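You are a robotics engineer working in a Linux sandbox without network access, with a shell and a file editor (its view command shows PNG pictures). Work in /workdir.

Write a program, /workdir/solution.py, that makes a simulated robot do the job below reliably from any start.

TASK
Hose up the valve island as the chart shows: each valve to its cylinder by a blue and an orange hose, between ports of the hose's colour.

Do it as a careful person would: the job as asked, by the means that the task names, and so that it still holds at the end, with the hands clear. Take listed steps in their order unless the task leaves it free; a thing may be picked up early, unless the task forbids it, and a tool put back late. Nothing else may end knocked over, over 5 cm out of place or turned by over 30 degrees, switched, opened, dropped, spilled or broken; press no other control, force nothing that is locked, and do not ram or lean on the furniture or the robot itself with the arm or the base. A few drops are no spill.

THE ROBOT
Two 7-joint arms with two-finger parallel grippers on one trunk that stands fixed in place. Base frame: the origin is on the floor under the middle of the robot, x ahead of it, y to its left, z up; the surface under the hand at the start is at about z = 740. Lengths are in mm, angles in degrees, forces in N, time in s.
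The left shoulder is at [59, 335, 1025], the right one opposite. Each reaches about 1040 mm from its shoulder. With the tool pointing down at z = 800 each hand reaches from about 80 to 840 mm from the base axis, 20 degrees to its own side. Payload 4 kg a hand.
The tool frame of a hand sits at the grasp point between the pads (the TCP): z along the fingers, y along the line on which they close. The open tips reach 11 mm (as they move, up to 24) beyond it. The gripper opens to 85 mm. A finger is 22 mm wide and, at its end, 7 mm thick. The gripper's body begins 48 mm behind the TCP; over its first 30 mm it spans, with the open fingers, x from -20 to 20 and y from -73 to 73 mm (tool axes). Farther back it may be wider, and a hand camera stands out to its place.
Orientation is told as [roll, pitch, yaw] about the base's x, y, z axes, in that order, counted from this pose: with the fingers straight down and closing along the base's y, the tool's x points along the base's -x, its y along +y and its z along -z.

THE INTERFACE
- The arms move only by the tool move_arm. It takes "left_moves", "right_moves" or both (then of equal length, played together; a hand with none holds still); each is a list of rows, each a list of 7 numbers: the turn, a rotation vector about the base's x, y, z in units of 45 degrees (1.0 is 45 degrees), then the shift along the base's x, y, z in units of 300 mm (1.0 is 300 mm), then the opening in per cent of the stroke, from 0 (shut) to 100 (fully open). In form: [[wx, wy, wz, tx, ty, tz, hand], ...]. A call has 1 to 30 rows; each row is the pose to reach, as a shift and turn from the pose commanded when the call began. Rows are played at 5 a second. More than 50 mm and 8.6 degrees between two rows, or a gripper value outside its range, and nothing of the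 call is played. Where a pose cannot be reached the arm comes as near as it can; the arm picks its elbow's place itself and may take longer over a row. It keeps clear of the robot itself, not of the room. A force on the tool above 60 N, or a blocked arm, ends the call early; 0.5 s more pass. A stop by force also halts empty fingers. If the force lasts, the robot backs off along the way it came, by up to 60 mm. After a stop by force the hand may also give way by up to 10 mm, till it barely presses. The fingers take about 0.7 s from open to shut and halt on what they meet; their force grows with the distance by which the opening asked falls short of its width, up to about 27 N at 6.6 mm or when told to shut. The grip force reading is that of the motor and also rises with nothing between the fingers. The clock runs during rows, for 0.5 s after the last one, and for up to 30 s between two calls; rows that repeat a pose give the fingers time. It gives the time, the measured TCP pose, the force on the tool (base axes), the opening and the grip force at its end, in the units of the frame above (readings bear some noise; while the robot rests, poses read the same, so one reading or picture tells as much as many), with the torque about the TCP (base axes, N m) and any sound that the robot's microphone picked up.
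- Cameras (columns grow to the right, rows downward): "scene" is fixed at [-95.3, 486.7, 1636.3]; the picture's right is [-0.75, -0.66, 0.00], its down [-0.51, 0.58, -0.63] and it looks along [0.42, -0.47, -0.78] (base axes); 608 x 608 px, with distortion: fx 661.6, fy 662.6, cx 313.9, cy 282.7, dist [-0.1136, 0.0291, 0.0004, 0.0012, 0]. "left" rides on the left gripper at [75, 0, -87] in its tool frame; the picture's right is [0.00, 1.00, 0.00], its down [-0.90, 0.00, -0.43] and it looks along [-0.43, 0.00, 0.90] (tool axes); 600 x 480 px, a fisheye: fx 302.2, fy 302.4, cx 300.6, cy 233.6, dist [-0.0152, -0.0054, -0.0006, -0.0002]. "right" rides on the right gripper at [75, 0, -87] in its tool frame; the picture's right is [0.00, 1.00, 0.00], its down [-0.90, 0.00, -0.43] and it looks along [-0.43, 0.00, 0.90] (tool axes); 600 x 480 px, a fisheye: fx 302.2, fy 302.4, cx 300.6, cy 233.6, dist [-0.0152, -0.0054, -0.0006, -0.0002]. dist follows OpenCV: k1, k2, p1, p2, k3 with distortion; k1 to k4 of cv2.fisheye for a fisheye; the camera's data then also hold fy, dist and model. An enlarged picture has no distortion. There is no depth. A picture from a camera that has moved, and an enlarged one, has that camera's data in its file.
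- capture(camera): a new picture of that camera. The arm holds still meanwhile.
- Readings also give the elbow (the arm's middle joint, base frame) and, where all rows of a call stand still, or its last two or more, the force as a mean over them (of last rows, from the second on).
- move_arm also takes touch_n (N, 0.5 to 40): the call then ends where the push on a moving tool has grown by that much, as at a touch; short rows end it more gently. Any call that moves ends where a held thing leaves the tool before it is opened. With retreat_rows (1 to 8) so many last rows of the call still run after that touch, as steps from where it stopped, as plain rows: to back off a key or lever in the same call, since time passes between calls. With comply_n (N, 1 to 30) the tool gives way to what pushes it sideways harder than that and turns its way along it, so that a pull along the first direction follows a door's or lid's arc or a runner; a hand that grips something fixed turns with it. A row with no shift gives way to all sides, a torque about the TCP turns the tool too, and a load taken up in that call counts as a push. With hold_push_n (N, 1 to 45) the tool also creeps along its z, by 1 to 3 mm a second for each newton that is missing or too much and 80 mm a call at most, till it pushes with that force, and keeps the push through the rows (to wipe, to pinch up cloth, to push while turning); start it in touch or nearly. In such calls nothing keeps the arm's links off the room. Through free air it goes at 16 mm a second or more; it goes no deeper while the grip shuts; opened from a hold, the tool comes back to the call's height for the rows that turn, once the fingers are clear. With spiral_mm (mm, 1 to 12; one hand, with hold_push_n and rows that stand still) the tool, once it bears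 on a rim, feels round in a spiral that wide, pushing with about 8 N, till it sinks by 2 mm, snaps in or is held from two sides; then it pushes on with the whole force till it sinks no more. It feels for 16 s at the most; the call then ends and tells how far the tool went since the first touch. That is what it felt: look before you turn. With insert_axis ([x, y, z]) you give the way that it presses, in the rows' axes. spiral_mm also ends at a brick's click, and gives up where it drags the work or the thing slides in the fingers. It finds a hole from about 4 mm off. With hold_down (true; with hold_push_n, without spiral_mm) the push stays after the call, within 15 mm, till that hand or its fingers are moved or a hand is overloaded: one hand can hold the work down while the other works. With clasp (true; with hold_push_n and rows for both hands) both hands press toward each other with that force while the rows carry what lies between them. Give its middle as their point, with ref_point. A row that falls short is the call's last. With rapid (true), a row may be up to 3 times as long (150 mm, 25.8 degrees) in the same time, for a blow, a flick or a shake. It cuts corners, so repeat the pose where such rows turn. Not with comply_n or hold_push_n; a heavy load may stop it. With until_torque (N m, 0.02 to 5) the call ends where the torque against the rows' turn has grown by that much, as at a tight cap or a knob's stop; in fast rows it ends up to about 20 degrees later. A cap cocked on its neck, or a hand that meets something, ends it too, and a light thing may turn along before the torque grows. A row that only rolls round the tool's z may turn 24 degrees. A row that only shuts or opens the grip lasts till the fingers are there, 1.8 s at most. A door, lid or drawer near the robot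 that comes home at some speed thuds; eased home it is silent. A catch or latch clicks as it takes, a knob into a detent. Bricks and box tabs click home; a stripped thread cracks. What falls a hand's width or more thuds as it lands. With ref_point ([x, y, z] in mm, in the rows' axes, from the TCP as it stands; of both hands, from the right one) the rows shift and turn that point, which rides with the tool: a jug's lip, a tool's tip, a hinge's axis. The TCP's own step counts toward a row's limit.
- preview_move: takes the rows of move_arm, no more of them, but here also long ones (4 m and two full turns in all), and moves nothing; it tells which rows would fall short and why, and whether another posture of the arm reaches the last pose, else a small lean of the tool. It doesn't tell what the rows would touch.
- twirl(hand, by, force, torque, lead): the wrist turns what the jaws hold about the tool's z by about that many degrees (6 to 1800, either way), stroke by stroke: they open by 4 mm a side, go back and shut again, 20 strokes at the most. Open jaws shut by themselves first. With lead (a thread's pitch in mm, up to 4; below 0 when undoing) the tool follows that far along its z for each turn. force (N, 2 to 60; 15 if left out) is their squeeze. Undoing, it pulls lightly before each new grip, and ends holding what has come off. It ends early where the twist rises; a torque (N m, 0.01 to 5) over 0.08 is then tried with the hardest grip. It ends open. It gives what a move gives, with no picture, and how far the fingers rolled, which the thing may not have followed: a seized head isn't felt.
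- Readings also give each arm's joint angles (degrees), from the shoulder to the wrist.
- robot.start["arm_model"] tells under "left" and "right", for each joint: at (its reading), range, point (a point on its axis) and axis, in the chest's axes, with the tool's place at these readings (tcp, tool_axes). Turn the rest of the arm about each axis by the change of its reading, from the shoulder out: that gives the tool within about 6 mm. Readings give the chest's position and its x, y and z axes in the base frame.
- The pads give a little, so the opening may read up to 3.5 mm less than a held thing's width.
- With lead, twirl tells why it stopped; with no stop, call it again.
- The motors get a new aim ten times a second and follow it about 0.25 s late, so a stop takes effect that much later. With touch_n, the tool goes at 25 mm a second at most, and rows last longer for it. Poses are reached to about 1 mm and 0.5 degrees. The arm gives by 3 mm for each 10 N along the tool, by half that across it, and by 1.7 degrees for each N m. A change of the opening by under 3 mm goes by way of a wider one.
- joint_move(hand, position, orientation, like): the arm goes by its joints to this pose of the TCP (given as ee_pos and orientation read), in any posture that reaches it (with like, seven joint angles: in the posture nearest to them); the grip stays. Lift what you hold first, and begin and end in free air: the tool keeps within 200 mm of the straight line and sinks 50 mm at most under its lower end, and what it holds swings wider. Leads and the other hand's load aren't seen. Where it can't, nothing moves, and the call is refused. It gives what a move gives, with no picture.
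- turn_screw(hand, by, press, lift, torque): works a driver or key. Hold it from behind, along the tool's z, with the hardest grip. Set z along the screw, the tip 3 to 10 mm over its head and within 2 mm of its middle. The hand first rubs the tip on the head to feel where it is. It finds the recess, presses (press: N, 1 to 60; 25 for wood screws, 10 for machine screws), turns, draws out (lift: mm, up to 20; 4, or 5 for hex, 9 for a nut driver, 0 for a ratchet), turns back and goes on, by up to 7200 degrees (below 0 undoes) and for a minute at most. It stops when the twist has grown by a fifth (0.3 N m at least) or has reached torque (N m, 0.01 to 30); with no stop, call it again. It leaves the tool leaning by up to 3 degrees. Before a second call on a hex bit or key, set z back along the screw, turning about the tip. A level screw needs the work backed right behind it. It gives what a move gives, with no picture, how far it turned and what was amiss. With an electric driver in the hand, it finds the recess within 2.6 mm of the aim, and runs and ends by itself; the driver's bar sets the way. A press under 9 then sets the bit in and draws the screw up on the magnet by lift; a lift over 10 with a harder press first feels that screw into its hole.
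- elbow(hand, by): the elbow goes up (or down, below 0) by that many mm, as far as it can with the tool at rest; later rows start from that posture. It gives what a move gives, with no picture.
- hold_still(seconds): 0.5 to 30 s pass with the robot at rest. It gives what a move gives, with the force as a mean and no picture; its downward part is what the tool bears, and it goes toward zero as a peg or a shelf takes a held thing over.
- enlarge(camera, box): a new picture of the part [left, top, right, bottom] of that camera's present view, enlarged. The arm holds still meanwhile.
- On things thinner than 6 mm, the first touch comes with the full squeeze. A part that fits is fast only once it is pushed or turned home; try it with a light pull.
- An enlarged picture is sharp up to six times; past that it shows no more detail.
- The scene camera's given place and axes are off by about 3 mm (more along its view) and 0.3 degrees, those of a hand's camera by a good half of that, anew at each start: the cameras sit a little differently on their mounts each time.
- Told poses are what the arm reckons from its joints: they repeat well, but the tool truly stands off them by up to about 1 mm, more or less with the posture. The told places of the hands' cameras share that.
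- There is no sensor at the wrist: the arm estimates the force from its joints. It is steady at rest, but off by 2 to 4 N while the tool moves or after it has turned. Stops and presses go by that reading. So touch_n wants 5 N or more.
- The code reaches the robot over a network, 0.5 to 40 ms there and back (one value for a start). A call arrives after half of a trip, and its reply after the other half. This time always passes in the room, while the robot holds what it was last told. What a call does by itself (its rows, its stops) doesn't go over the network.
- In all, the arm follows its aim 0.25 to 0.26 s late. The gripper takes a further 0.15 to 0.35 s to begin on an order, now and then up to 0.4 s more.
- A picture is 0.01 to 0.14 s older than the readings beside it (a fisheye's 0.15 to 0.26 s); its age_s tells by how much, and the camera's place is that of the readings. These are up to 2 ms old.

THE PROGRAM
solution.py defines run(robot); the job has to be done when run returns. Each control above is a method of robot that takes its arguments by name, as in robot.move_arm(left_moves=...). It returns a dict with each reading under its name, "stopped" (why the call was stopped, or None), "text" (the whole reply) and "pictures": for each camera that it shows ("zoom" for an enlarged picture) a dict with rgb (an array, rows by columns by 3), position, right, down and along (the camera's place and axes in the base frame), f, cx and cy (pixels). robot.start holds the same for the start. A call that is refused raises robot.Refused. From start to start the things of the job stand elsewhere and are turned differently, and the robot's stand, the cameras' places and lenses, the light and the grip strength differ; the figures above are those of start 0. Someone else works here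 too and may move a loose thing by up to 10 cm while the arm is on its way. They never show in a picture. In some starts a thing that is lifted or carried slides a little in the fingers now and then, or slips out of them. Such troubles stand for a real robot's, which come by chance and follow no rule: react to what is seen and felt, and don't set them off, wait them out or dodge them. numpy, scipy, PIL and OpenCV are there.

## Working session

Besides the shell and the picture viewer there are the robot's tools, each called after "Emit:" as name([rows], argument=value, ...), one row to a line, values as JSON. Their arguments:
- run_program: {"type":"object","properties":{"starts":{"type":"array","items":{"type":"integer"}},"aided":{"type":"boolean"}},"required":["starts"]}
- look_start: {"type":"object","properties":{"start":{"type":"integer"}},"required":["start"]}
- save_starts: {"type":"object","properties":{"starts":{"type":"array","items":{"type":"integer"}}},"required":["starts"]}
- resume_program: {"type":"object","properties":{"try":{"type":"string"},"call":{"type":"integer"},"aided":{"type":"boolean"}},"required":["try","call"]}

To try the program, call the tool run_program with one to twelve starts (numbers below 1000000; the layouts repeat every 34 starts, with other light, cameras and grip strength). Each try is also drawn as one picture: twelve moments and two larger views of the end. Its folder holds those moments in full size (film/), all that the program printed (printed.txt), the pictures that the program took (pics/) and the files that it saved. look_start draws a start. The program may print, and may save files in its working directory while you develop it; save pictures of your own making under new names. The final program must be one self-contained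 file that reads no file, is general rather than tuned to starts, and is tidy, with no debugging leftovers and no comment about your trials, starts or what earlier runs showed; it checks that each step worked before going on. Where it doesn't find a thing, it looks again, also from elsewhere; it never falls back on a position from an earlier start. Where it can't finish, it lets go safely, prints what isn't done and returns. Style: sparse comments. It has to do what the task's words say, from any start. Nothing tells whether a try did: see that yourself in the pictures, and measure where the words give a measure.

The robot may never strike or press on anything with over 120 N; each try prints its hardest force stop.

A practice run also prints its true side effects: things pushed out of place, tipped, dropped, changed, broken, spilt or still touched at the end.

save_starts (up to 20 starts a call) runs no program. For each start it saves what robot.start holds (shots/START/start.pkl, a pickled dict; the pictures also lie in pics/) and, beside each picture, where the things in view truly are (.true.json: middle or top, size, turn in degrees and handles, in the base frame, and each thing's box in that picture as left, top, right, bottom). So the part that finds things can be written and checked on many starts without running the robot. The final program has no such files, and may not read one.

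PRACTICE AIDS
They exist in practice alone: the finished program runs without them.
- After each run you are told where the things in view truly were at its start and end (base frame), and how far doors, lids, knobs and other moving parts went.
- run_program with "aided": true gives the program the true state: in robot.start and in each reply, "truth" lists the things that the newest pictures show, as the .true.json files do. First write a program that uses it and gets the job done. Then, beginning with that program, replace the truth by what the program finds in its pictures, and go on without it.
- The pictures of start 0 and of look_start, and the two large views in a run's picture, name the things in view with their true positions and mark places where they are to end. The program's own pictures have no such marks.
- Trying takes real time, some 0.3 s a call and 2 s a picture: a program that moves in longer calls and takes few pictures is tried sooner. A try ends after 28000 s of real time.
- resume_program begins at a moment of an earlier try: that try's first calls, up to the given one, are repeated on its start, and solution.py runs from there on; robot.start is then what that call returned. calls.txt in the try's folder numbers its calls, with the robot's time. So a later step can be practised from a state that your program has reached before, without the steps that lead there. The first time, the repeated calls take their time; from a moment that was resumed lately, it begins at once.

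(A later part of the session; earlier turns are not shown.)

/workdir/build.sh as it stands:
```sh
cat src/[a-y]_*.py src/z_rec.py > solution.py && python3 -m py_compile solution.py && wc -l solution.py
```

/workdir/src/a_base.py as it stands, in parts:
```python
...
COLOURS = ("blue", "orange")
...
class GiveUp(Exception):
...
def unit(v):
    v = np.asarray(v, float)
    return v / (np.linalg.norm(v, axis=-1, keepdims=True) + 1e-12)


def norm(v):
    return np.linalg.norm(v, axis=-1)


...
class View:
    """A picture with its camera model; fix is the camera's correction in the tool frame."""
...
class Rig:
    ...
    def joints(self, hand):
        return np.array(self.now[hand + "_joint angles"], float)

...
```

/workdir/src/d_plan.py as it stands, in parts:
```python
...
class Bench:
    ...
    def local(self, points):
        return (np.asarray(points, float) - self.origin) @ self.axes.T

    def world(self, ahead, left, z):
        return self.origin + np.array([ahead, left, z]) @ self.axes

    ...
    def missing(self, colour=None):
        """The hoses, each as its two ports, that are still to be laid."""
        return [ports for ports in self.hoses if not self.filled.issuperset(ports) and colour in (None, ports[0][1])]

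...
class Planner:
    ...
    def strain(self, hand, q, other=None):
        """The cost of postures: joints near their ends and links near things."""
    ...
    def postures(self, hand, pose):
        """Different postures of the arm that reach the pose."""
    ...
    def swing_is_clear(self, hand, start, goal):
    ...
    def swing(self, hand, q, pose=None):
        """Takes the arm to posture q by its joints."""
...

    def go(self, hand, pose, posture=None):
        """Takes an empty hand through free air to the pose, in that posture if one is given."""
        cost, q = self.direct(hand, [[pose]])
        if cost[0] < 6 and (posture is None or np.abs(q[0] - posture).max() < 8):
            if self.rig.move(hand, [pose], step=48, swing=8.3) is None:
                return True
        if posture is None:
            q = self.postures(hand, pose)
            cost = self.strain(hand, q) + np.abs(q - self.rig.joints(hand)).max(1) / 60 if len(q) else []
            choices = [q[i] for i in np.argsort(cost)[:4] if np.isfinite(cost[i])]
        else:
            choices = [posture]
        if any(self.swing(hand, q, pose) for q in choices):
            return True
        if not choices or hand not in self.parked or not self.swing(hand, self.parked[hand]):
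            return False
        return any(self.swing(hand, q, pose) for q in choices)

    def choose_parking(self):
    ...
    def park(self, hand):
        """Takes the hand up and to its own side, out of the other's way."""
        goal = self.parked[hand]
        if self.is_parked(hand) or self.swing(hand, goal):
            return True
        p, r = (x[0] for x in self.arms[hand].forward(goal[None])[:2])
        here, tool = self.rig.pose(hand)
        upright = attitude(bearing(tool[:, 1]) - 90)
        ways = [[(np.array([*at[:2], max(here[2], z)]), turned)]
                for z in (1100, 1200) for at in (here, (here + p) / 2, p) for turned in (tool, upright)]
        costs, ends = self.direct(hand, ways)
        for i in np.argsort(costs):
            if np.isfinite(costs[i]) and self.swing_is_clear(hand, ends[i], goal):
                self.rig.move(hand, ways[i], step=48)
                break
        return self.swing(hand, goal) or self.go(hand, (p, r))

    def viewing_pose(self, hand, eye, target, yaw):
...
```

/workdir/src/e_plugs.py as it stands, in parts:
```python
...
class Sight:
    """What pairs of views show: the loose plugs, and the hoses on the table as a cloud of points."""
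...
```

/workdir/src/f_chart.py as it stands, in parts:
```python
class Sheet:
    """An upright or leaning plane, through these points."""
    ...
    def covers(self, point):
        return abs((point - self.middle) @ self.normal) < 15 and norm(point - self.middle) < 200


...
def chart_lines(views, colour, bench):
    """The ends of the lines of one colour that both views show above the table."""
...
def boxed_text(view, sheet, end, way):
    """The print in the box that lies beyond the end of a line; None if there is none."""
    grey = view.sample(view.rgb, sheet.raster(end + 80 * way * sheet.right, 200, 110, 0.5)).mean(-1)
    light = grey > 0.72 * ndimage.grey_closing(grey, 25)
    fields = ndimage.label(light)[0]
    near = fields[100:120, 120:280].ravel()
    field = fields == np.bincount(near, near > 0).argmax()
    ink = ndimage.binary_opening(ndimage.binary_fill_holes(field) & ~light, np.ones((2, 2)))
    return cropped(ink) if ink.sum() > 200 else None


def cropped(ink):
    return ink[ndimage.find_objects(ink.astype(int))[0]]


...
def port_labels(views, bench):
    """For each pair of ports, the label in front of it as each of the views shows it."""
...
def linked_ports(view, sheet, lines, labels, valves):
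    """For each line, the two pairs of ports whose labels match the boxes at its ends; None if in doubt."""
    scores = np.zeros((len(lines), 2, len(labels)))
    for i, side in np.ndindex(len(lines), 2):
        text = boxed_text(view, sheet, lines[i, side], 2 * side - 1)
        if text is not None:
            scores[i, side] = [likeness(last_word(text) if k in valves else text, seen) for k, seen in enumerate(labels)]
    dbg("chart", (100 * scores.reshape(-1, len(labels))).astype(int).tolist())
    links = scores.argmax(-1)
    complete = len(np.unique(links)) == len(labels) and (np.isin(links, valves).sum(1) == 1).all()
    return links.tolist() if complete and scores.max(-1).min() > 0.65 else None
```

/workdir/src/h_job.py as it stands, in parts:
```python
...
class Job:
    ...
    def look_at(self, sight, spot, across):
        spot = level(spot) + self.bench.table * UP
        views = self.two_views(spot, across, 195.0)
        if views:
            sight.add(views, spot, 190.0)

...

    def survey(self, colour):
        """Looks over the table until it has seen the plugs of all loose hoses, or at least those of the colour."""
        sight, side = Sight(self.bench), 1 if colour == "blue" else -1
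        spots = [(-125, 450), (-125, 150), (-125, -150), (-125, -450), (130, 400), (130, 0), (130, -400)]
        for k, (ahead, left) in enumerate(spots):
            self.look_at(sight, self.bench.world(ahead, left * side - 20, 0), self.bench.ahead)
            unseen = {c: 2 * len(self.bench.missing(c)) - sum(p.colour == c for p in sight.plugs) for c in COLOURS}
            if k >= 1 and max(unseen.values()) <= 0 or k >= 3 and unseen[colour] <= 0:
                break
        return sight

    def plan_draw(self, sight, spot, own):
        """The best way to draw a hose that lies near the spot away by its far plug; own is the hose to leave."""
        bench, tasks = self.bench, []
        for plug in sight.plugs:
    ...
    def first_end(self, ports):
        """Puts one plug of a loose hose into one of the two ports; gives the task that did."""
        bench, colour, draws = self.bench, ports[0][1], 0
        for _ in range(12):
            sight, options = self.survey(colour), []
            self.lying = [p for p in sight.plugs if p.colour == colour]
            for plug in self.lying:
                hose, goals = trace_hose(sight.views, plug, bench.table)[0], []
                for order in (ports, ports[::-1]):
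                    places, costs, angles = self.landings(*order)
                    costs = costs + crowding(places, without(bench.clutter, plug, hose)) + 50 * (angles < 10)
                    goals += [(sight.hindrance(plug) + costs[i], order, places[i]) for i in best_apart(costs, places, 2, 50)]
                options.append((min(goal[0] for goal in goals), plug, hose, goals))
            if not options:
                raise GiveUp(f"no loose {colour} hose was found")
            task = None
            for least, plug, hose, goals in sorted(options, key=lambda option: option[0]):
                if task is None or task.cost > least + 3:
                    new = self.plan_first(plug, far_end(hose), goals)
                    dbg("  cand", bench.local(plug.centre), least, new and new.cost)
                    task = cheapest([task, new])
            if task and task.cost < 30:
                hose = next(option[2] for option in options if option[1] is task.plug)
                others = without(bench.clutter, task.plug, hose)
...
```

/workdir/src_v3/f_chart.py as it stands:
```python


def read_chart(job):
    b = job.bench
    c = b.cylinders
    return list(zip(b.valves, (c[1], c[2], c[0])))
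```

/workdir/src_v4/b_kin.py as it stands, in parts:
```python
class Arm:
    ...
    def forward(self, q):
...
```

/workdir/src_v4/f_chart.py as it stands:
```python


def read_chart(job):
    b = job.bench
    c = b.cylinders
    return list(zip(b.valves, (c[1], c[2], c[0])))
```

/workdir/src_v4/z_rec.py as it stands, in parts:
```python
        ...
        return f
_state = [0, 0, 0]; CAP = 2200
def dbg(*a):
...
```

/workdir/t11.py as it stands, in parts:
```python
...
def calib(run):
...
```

View /workdir/tmp/a.png

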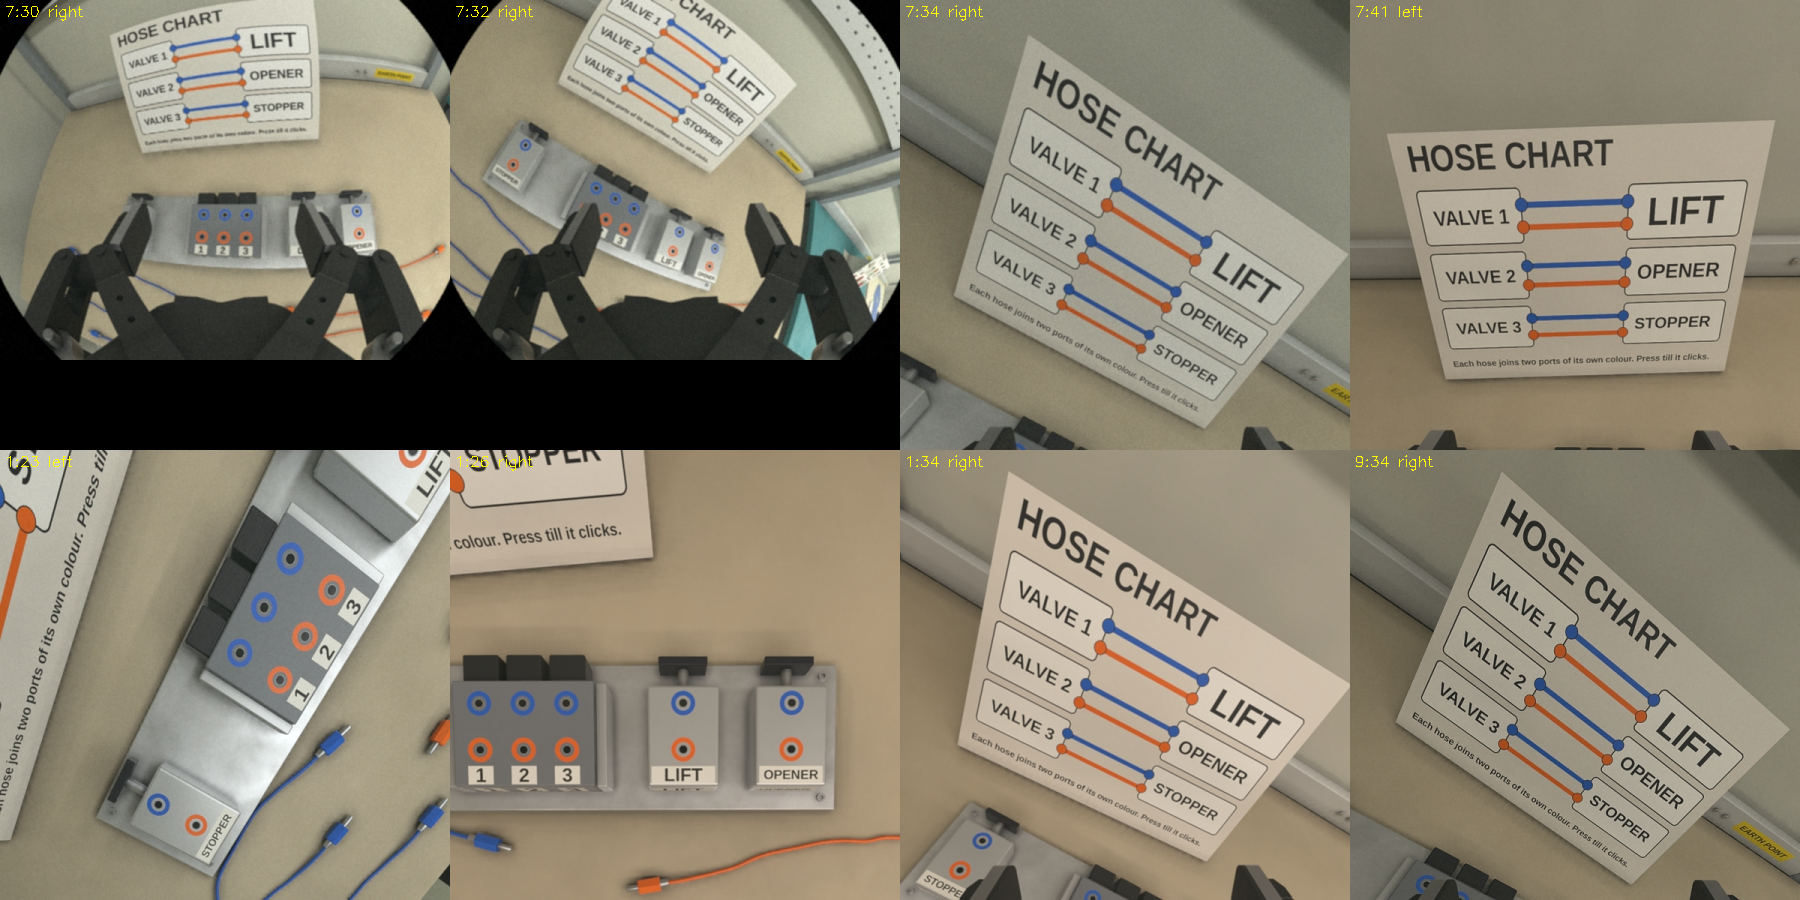

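```bash
cd /workdir && cat > ed.py <<'E'
def sub(f,a,b,n=1):
    s=open('src/'+f).read(); assert s.count(a)>=1,(f,a); assert n!=1 or s.count(a)==1,(f,a,s.count(a)); open('src/'+f,'w').write(s.replace(a,b))
E
python3 - <<'E'
from ed import sub
sub('f_chart.py','''    light = grey > 0.72 * ndimage.grey_closing(grey, 25)
    fields = ndimage.label(light)[0]
    near = fields[100:120, 120:280].ravel()
    field = fields == np.bincount(near, near > 0).argmax()
    ink = ndimage.binary_opening(ndimage.binary_fill_holes(field) & ~light, np.ones((2, 2)))
    return cropped(ink) if ink.sum() > 200 else None
''','''    grey = grey / ndimage.gaussian_filter(ndimage.grey_closing(ndimage.gaussian_filter(grey, 2), 25) + 1, 5)
    for least in np.arange(0.7, 0.96, 0.03):
        fields = ndimage.label(grey > least)[0]
        near = fields[100:120, 120:280].ravel()
        box = ndimage.binary_fill_holes(fields == np.bincount(near, near > 0).argmax())
        ink = ndimage.binary_erosion(box, iterations=4) & (grey < 0.65)
        if box.sum() == box[1:-1, 1:-1].sum() and ink.sum() > 200:
            return cropped(ink)
    return None
''')
sub('f_chart.py','> 0.65 else None','> 0.82 else None')
sub('d_plan.py','''    def go(self, hand, pose, posture=None):''','''    def swing_in_two(self, hand, q, pose=None):
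        """Like swing, but some of the joints turn before the others."""
        start = self.rig.joints(hand)
        halts = start + np.array(list(itertools.product((0, 1), repeat=7))[2:-2]) * (q - start)
        tcp = self.arms[hand].forward(np.vstack([start, q, halts]))[0]
        cost = self.strain(hand, halts) + (norm(tcp[2:] - tcp[0]) ** 2 + norm(tcp[2:] - tcp[1]) ** 2) / 1e5
        clear = (halts[i] for i in np.argsort(cost) if np.isfinite(cost[i])
                 and self.swing_is_clear(hand, start, halts[i]) and self.swing_is_clear(hand, halts[i], q))
        return any(self.swing(hand, halt) and self.swing(hand, q, pose) for halt in itertools.islice(clear, 4))

    def go(self, hand, pose, posture=None):''')
sub('d_plan.py','''        if not choices or hand not in self.parked or not self.swing(hand, self.parked[hand]):
            return False
        return any(self.swing(hand, q, pose) for q in choices)
''','''        if choices and self.park(hand):
            return any(self.swing(hand, q, pose) for q in choices) or self.swing_in_two(hand, choices[0], pose)
        return False
''')
sub('d_plan.py','''        return self.swing(hand, goal) or self.go(hand, (p, r))
''','''        if self.swing(hand, goal) or self.swing_in_two(hand, goal):
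            return True
        q = self.postures(hand, (p, r))
        return any(self.swing(hand, one, (p, r)) for one in q[np.isfinite(self.strain(hand, q))][:4])
''')
E
cat > t44.py <<'E'
from t11 import *
rng=np.random.default_rng(0)
out=[]
def dbg(*a):
    if a[0]=='chart': s=np.sort(a[1],1); out.append((int(s[:,-1].min()),int(s[:,-2].max())))
for s in (1,3,5,7,9):
  L,b,V=calib(f'019_start{s}'); idx=sorted(V); k=max(i for i in idx if i<22 and V[i].fisheye); idx=[i for i in idx if i>k]
  for blur,noise in ((0,0),(0.7,3),(1.1,5)):
    W={}
    for i in idx:
        v=V[i]; rgb=v.rgb.astype(np.float32)
        if blur: rgb=cv2.GaussianBlur(rgb,(0,0),blur)+rng.normal(0,noise,rgb.shape)
        w=View({**v.picture,'rgb':np.clip(rgb,0,255).astype(np.uint8)},v.tool); w.origin,w.axes=v.origin,v.axes; W[i]=w
    t=time.time(); lab=port_labels([W[i] for i in idx[:4]],b)
    lines={c:chart_lines([W[i] for i in idx[4:6]],c,b) for c in COLOURS}
    if [len(l) for l in lines.values()]!=[3,3]: print(s,blur,'LINES',[len(l) for l in lines.values()]); continue
    sheet=Sheet(np.reshape(list(lines.values()),(-1,3)),b.ahead); out.clear()
    print(s,blur,[linked_ports(W[idx[6]],sheet,lines[c],lab,b.valves) for c in COLOURS],out,round(time.time()-t,1),b.local(sheet.middle),b.axes@sheet.normal)
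E
python3 t44.py
```

```text
calibration 0.05561581534095558 [0.2  0.18 0.21] [3 4 8 8 8 8 8 8 7 8 4 5]
chart [[41, 98, 69, 68, 40, 45], [71, 56, 50, 49, 98, 70], [39, 59, 98, 72, 40, 42], [58, 40, 44, 47, 37, 97], [40, 70, 74, 97, 40, 43], [95, 39, 39, 40, 41, 50]]
chart [[42, 98, 68, 67, 39, 44], [70, 56, 50, 49, 99, 69], [39, 59, 98, 72, 40, 41], [60, 38, 43, 46, 35, 96], [39, 71, 73, 98, 38, 40], [96, 38, 38, 39, 39, 49]]
1 0 [[[1, 4], [2, 5], [3, 0]], [[1, 4], [2, 5], [3, 0]]] [] 4.8 [248.02 111.9  872.95] [ 0.87  0.08 -0.49]
chart [[43, 98, 69, 70, 38, 46], [71, 56, 49, 50, 98, 71], [43, 63, 98, 73, 40, 45], [55, 40, 46, 47, 36, 94], [43, 76, 71, 96, 37, 42], [95, 51, 50, 51, 36, 48]]
chart [[44, 98, 70, 71, 40, 47], [71, 55, 49, 49, 98, 70], [44, 63, 98, 73, 40, 45], [56, 40, 46, 47, 34, 94], [43, 75, 72, 97, 37, 42], [93, 50, 50, 51, 36, 47]]
1 0.7 [[[1, 4], [2, 5], [3, 0]], [[1, 4], [2, 5], [3, 0]]] [] 6.2 [247.96 111.86 872.95] [ 0.87  0.08 -0.49]
chart [[44, 96, 67, 73, 37, 46], [70, 56, 49, 52, 95, 71], [44, 64, 95, 71, 38, 43], [52, 55, 51, 56, 37, 88], [50, 79, 69, 93, 37, 42], [80, 50, 47, 50, 34, 42]]
chart [[45, 96, 69, 74, 38, 47], [70, 55, 49, 51, 94, 70], [44, 64, 95, 70, 37, 43], [51, 53, 52, 56, 35, 88], [50, 79, 69, 93, 36, 43], [79, 47, 45, 48, 34, 42]]
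1 1.1 [None, None] [] 6.3 [248.04 111.82 872.93] [ 0.87  0.08 -0.49]
calibration 0.05183802960190519 [0.13 0.12 0.17] [3 5 8 8 8 8 8 8 6 6 5 3]
chart [[45, 99, 69, 68, 38, 46], [72, 56, 49, 50, 97, 68], [45, 62, 98, 74, 36, 45], [60, 40, 42, 42, 37, 95], [45, 72, 74, 98, 38, 42], [91, 43, 41, 39, 37, 49]]
chart [[45, 98, 68, 69, 36, 46], [71, 55, 48, 49, 97, 68], [44, 63, 98, 75, 38, 44], [59, 41, 43, 44, 37, 94], [45, 71, 74, 98, 37, 42], [91, 42, 41, 39, 36, 48]]
3 0 [[[1, 4], [2, 5], [3, 0]], [[1, 4], [2, 5], [3, 0]]] [] 6.9 [252.28 -71.08 868.92] [ 0.85  0.17 -0.49]
chart [[46, 98, 70, 70, 36, 48], [71, 55, 50, 50, 98, 71], [46, 62, 98, 74, 36, 46], [58, 41, 42, 44, 36, 95], [47, 73, 72, 98, 36, 45], [88, 41, 41, 39, 37, 51]]
chart [[46, 97, 70, 69, 38, 48], [71, 55, 50, 50, 97, 71], [45, 63, 98, 75, 37, 46], [58, 40, 43, 44, 37, 95], [47, 74, 73, 98, 37, 46], [86, 41, 41, 39, 37, 51]]
3 0.7 [[[1, 4], [2, 5], [3, 0]], [[1, 4], [2, 5], [3, 0]]] [] 6.5 [252.26 -71.11 868.95] [ 0.85  0.17 -0.49]
chart [[47, 96, 70, 71, 35, 49], [68, 54, 48, 50, 95, 71], [46, 63, 95, 72, 33, 46], [56, 43, 43, 44, 39, 90], [50, 81, 70, 95, 35, 44], [81, 50, 51, 51, 40, 49]]
chart [[47, 96, 70, 72, 35, 49], [68, 54, 48, 50, 95, 71], [47, 64, 96, 72, 33, 47], [57, 42, 42, 43, 38, 91], [51, 81, 70, 95, 36, 45], [82, 51, 53, 50, 42, 49]]
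3 1.1 [None, [[1, 4], [2, 5], [3, 0]]] [] 7.7 [252.33 -71.08 868.84] [ 0.85  0.17 -0.49]
calibration 0.0454487570871348 [0.2  0.12 0.12] [3 5 8 8 8 8 8 8 6 8 3 5]
chart [[41, 98, 68, 68, 42, 45], [70, 54, 46, 46, 97, 70], [40, 61, 98, 75, 43, 45], [60, 48, 53, 50, 39, 96], [40, 69, 74, 98, 44, 43], [92, 44, 48, 50, 38, 49]]
chart [[41, 98, 66, 65, 42, 44], [70, 56, 46, 47, 97, 67], [40, 58, 98, 73, 43, 45], [60, 48, 53, 50, 40, 95], [40, 69, 74, 98, 44, 42], [93, 43, 48, 50, 36, 50]]
5 0 [[[1, 4], [2, 5], [3, 0]], [[1, 4], [2, 5], [3, 0]]] [] 5.3 [268.24  77.96 873.06] [ 0.85 -0.16 -0.5 ]
chart [[43, 98, 69, 71, 42, 46], [72, 55, 46, 48, 97, 72], [43, 61, 98, 75, 41, 47], [59, 51, 56, 53, 40, 95], [44, 72, 74, 98, 42, 45], [94, 46, 51, 54, 38, 51]]
chart [[43, 98, 69, 70, 42, 46], [71, 55, 47, 49, 97, 71], [43, 62, 98, 75, 41, 48], [57, 50, 54, 50, 36, 95], [44, 73, 73, 98, 42, 44], [92, 52, 56, 53, 36, 50]]
5 0.7 [[[1, 4], [2, 5], [3, 0]], [[1, 4], [2, 5], [3, 0]]] [] 6.4 [268.15  78.   873.25] [ 0.85 -0.16 -0.5 ]
chart [[43, 97, 69, 74, 41, 45], [70, 55, 47, 49, 95, 70], [44, 63, 97, 73, 41, 46], [55, 50, 53, 50, 36, 91], [48, 79, 70, 95, 40, 43], [88, 51, 54, 52, 36, 48]]
chart [[45, 97, 68, 72, 41, 48], [70, 54, 47, 49, 96, 69], [44, 64, 97, 73, 41, 46], [55, 50, 54, 51, 35, 92], [48, 76, 71, 96, 41, 44], [88, 51, 54, 51, 33, 47]]
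5 1.1 [[[1, 4], [2, 5], [3, 0]], [[1, 4], [2, 5], [3, 0]]] [] 4.9 [268.33  77.99 873.03] [ 0.85 -0.16 -0.5 ]
calibration 0.0548499217450685 [0.26 0.31 0.18] [3 4 8 8 8 8 8 8 7 8 5 6]
chart [[38, 98, 67, 68, 38, 44], [69, 57, 50, 50, 98, 69], [38, 60, 98, 76, 33, 42], [60, 43, 47, 44, 34, 96], [39, 72, 72, 97, 35, 43], [97, 39, 42, 44, 29, 47]]
chart [[39, 98, 66, 68, 38, 44], [69, 56, 49, 50, 98, 70], [38, 60, 98, 75, 33, 42], [61, 45, 50, 46, 28, 94], [41, 72, 72, 98, 34, 42], [95, 41, 43, 45, 29, 48]]
7 0 [[[1, 4], [2, 5], [3, 0]], [[1, 4], [2, 5], [3, 0]]] [] 5.0 [284.32  30.74 872.46] [ 0.87  0.04 -0.5 ]
chart [[40, 97, 67, 69, 36, 44], [71, 56, 50, 52, 97, 71], [41, 60, 97, 72, 32, 43], [55, 46, 51, 47, 28, 93], [42, 75, 71, 95, 34, 44], [93, 56, 56, 56, 31, 46]]
chart [[41, 97, 69, 71, 37, 45], [70, 56, 50, 52, 97, 71], [43, 62, 97, 72, 33, 45], [56, 47, 51, 47, 28, 93], [42, 74, 70, 97, 34, 41], [92, 56, 58, 57, 31, 46]]
7 0.7 [[[1, 4], [2, 5], [3, 0]], [[1, 4], [2, 5], [3, 0]]] [] 5.9 [284.55  30.76 872.27] [ 0.87  0.04 -0.5 ]
chart [[42, 95, 68, 72, 34, 45], [70, 55, 50, 52, 95, 71], [44, 61, 94, 69, 35, 43], [51, 43, 43, 45, 28, 86], [50, 78, 67, 91, 37, 46], [74, 53, 51, 50, 34, 40]]
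chart [[44, 95, 67, 71, 35, 45], [70, 56, 50, 52, 94, 71], [43, 61, 94, 70, 34, 43], [49, 59, 57, 60, 26, 86], [47, 79, 67, 92, 37, 45], [74, 53, 48, 48, 34, 40]]
7 1.1 [None, None] [] 5.1 [284.59  30.72 872.23] [ 0.87  0.04 -0.5 ]
calibration 0.04635167266569735 [0.16 0.13 0.21] [3 5 7 8 8 8 8 8 6 8 5 4]
chart [[41, 99, 69, 70, 42, 43], [72, 55, 49, 48, 97, 66], [41, 60, 98, 72, 46, 44], [57, 29, 33, 37, 44, 94], [43, 68, 74, 98, 43, 42], [96, 40, 34, 38, 42, 49]]
chart [[41, 98, 68, 68, 42, 43], [73, 55, 49, 48, 96, 66], [42, 60, 98, 73, 45, 44], [60, 40, 41, 45, 45, 95], [42, 69, 75, 98, 45, 44], [94, 41, 35, 38, 41, 48]]
9 0 [[[1, 4], [2, 5], [3, 0]], [[1, 4], [2, 5], [3, 0]]] [] 5.7 [286.83 -11.27 874.05] [ 0.86 -0.07 -0.51]
chart [[43, 98, 70, 70, 43, 45], [72, 58, 50, 50, 98, 70], [43, 62, 98, 75, 46, 46], [56, 43, 44, 46, 42, 96], [45, 72, 75, 98, 45, 45], [92, 42, 38, 39, 39, 50]]
chart [[44, 99, 69, 70, 44, 46], [72, 56, 51, 49, 98, 69], [44, 62, 98, 75, 46, 46], [57, 43, 42, 45, 43, 97], [45, 70, 74, 98, 46, 46], [94, 41, 37, 41, 41, 50]]
9 0.7 [[[1, 4], [2, 5], [3, 0]], [[1, 4], [2, 5], [3, 0]]] [] 5.5 [287.01 -11.28 873.85] [ 0.86 -0.07 -0.51]
chart [[46, 97, 70, 73, 44, 48], [69, 55, 47, 49, 97, 69], [45, 63, 97, 75, 46, 46], [55, 37, 43, 46, 40, 92], [47, 77, 73, 97, 46, 45], [88, 47, 48, 51, 37, 48]]
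chart [[45, 97, 70, 72, 43, 47], [69, 56, 48, 50, 97, 69], [43, 65, 97, 74, 45, 44], [53, 39, 44, 46, 38, 91], [46, 76, 73, 97, 46, 44], [89, 48, 48, 52, 38, 48]]
9 1.1 [[[1, 4], [2, 5], [3, 0]], [[1, 4], [2, 5], [3, 0]]] [] 6.5 [286.96 -11.21 873.91] [ 0.86 -0.07 -0.51]
```

```bash
cd /workdir && python3 - <<'E'
from ed import sub
sub('f_chart.py','''    links = scores.argmax(-1)
''','''    links, ranked = scores.argmax(-1), np.sort(scores)
''')
sub('f_chart.py','''scores.max(-1).min() > 0.82 else None''','''(ranked[..., -1] > np.maximum(ranked[..., -2] + 0.08, 0.7)).all() else None''')
sub('f_chart.py','norm(point - self.middle) < 200','norm(point - self.middle) < 130')
h='h_job.py'
sub(h,'''    def survey(self, colour):
        """Looks over the table until it has seen the plugs of all loose hoses, or at least those of the colour."""
        sight, side = Sight(self.bench), 1 if colour == "blue" else -1
        spots = [(-125, 450), (-125, 150), (-125, -150), (-125, -450), (130, 400), (130, 0), (130, -400)]
        for k, (ahead, left) in enumerate(spots):
            self.look_at(sight, self.bench.world(ahead, left * side - 20, 0), self.bench.ahead)
            unseen = {c: 2 * len(self.bench.missing(c)) - sum(p.colour == c for p in sight.plugs) for c in COLOURS}
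            if k >= 1 and max(unseen.values()) <= 0 or k >= 3 and unseen[colour] <= 0:
                break
        return sight
''','''    def survey(self, colour):
        """Looks over the table until it has seen the plugs of all loose hoses, or at least those of the colour."""
        bench, sight, side = self.bench, Sight(self.bench), 1 if colour == "blue" else -1
        spots = [(-125, 450), (-125, 150), (-125, -150), (-125, -450), (130, 400), (130, 0), (130, -400)]
        for across in (bench.ahead, bench.left, unit(bench.ahead + bench.left)):
            for k, (ahead, left) in enumerate(spots):
                self.look_at(sight, bench.world(ahead, left * side - 20, 0), across)
                unseen = {c: 2 * len(bench.missing(c)) - sum(p.colour == c for p in sight.plugs) for c in COLOURS}
                if k >= 1 and max(unseen.values()) <= 0 or k >= 3 and unseen[colour] <= 0:
                    return sight
            if any(p.colour == colour for p in sight.plugs):
                return sight
        raise GiveUp(f"no loose {colour} hose was found")
''')
sub(h,'''            if not options:
                raise GiveUp(f"no loose {colour} hose was found")
''','')
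sub(h,'for _ in range(12):','for _ in range(16):')
sub('z_rec.py','CAP = 2200','CAP = 2600')
E
python3 t44.py | grep -v "^chart\|^calib" | cut -c1-80; sh build.sh; cp -r src src_v5
```

```text
1 0 [[[1, 4], [2, 5], [3, 0]], [[1, 4], [2, 5], [3, 0]]] [] 6.0 [248.02 111.9  8
1 0.7 [[[1, 4], [2, 5], [3, 0]], [[1, 4], [2, 5], [3, 0]]] [] 5.5 [247.96 111.86
1 1.1 [[[1, 4], [2, 5], [3, 0]], [[1, 4], [2, 5], [3, 0]]] [] 6.4 [248.04 111.82
3 0 [[[1, 4], [2, 5], [3, 0]], [[1, 4], [2, 5], [3, 0]]] [] 6.6 [252.28 -71.08 8
3 0.7 [[[1, 4], [2, 5], [3, 0]], [[1, 4], [2, 5], [3, 0]]] [] 5.3 [252.26 -71.11
3 1.1 [[[1, 4], [2, 5], [3, 0]], [[1, 4], [2, 5], [3, 0]]] [] 6.6 [252.33 -71.08
5 0 [[[1, 4], [2, 5], [3, 0]], [[1, 4], [2, 5], [3, 0]]] [] 5.1 [268.24  77.96 8
5 0.7 [[[1, 4], [2, 5], [3, 0]], [[1, 4], [2, 5], [3, 0]]] [] 5.5 [268.15  78.  
5 1.1 [[[1, 4], [2, 5], [3, 0]], [[1, 4], [2, 5], [3, 0]]] [] 5.8 [268.33  77.99
7 0 [[[1, 4], [2, 5], [3, 0]], [[1, 4], [2, 5], [3, 0]]] [] 4.1 [284.32  30.74 8
7 0.7 [[[1, 4], [2, 5], [3, 0]], [[1, 4], [2, 5], [3, 0]]] [] 6.3 [284.55  30.76
7 1.1 [[[1, 4], [2, 5], [3, 0]], [[1, 4], [2, 5], [3, 0]]] [] 6.4 [284.59  30.72
9 0 [[[1, 4], [2, 5], [3, 0]], [[1, 4], [2, 5], [3, 0]]] [] 6.0 [286.83 -11.27 8
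9 0.7 [[[1, 4], [2, 5], [3, 0]], [[1, 4], [2, 5], [3, 0]]] [] 6.9 [287.01 -11.28
9 1.1 [[[1, 4], [2, 5], [3, 0]], [[1, 4], [2, 5], [3, 0]]] [] 6.6 [286.96 -11.21
1857 solution.py
```

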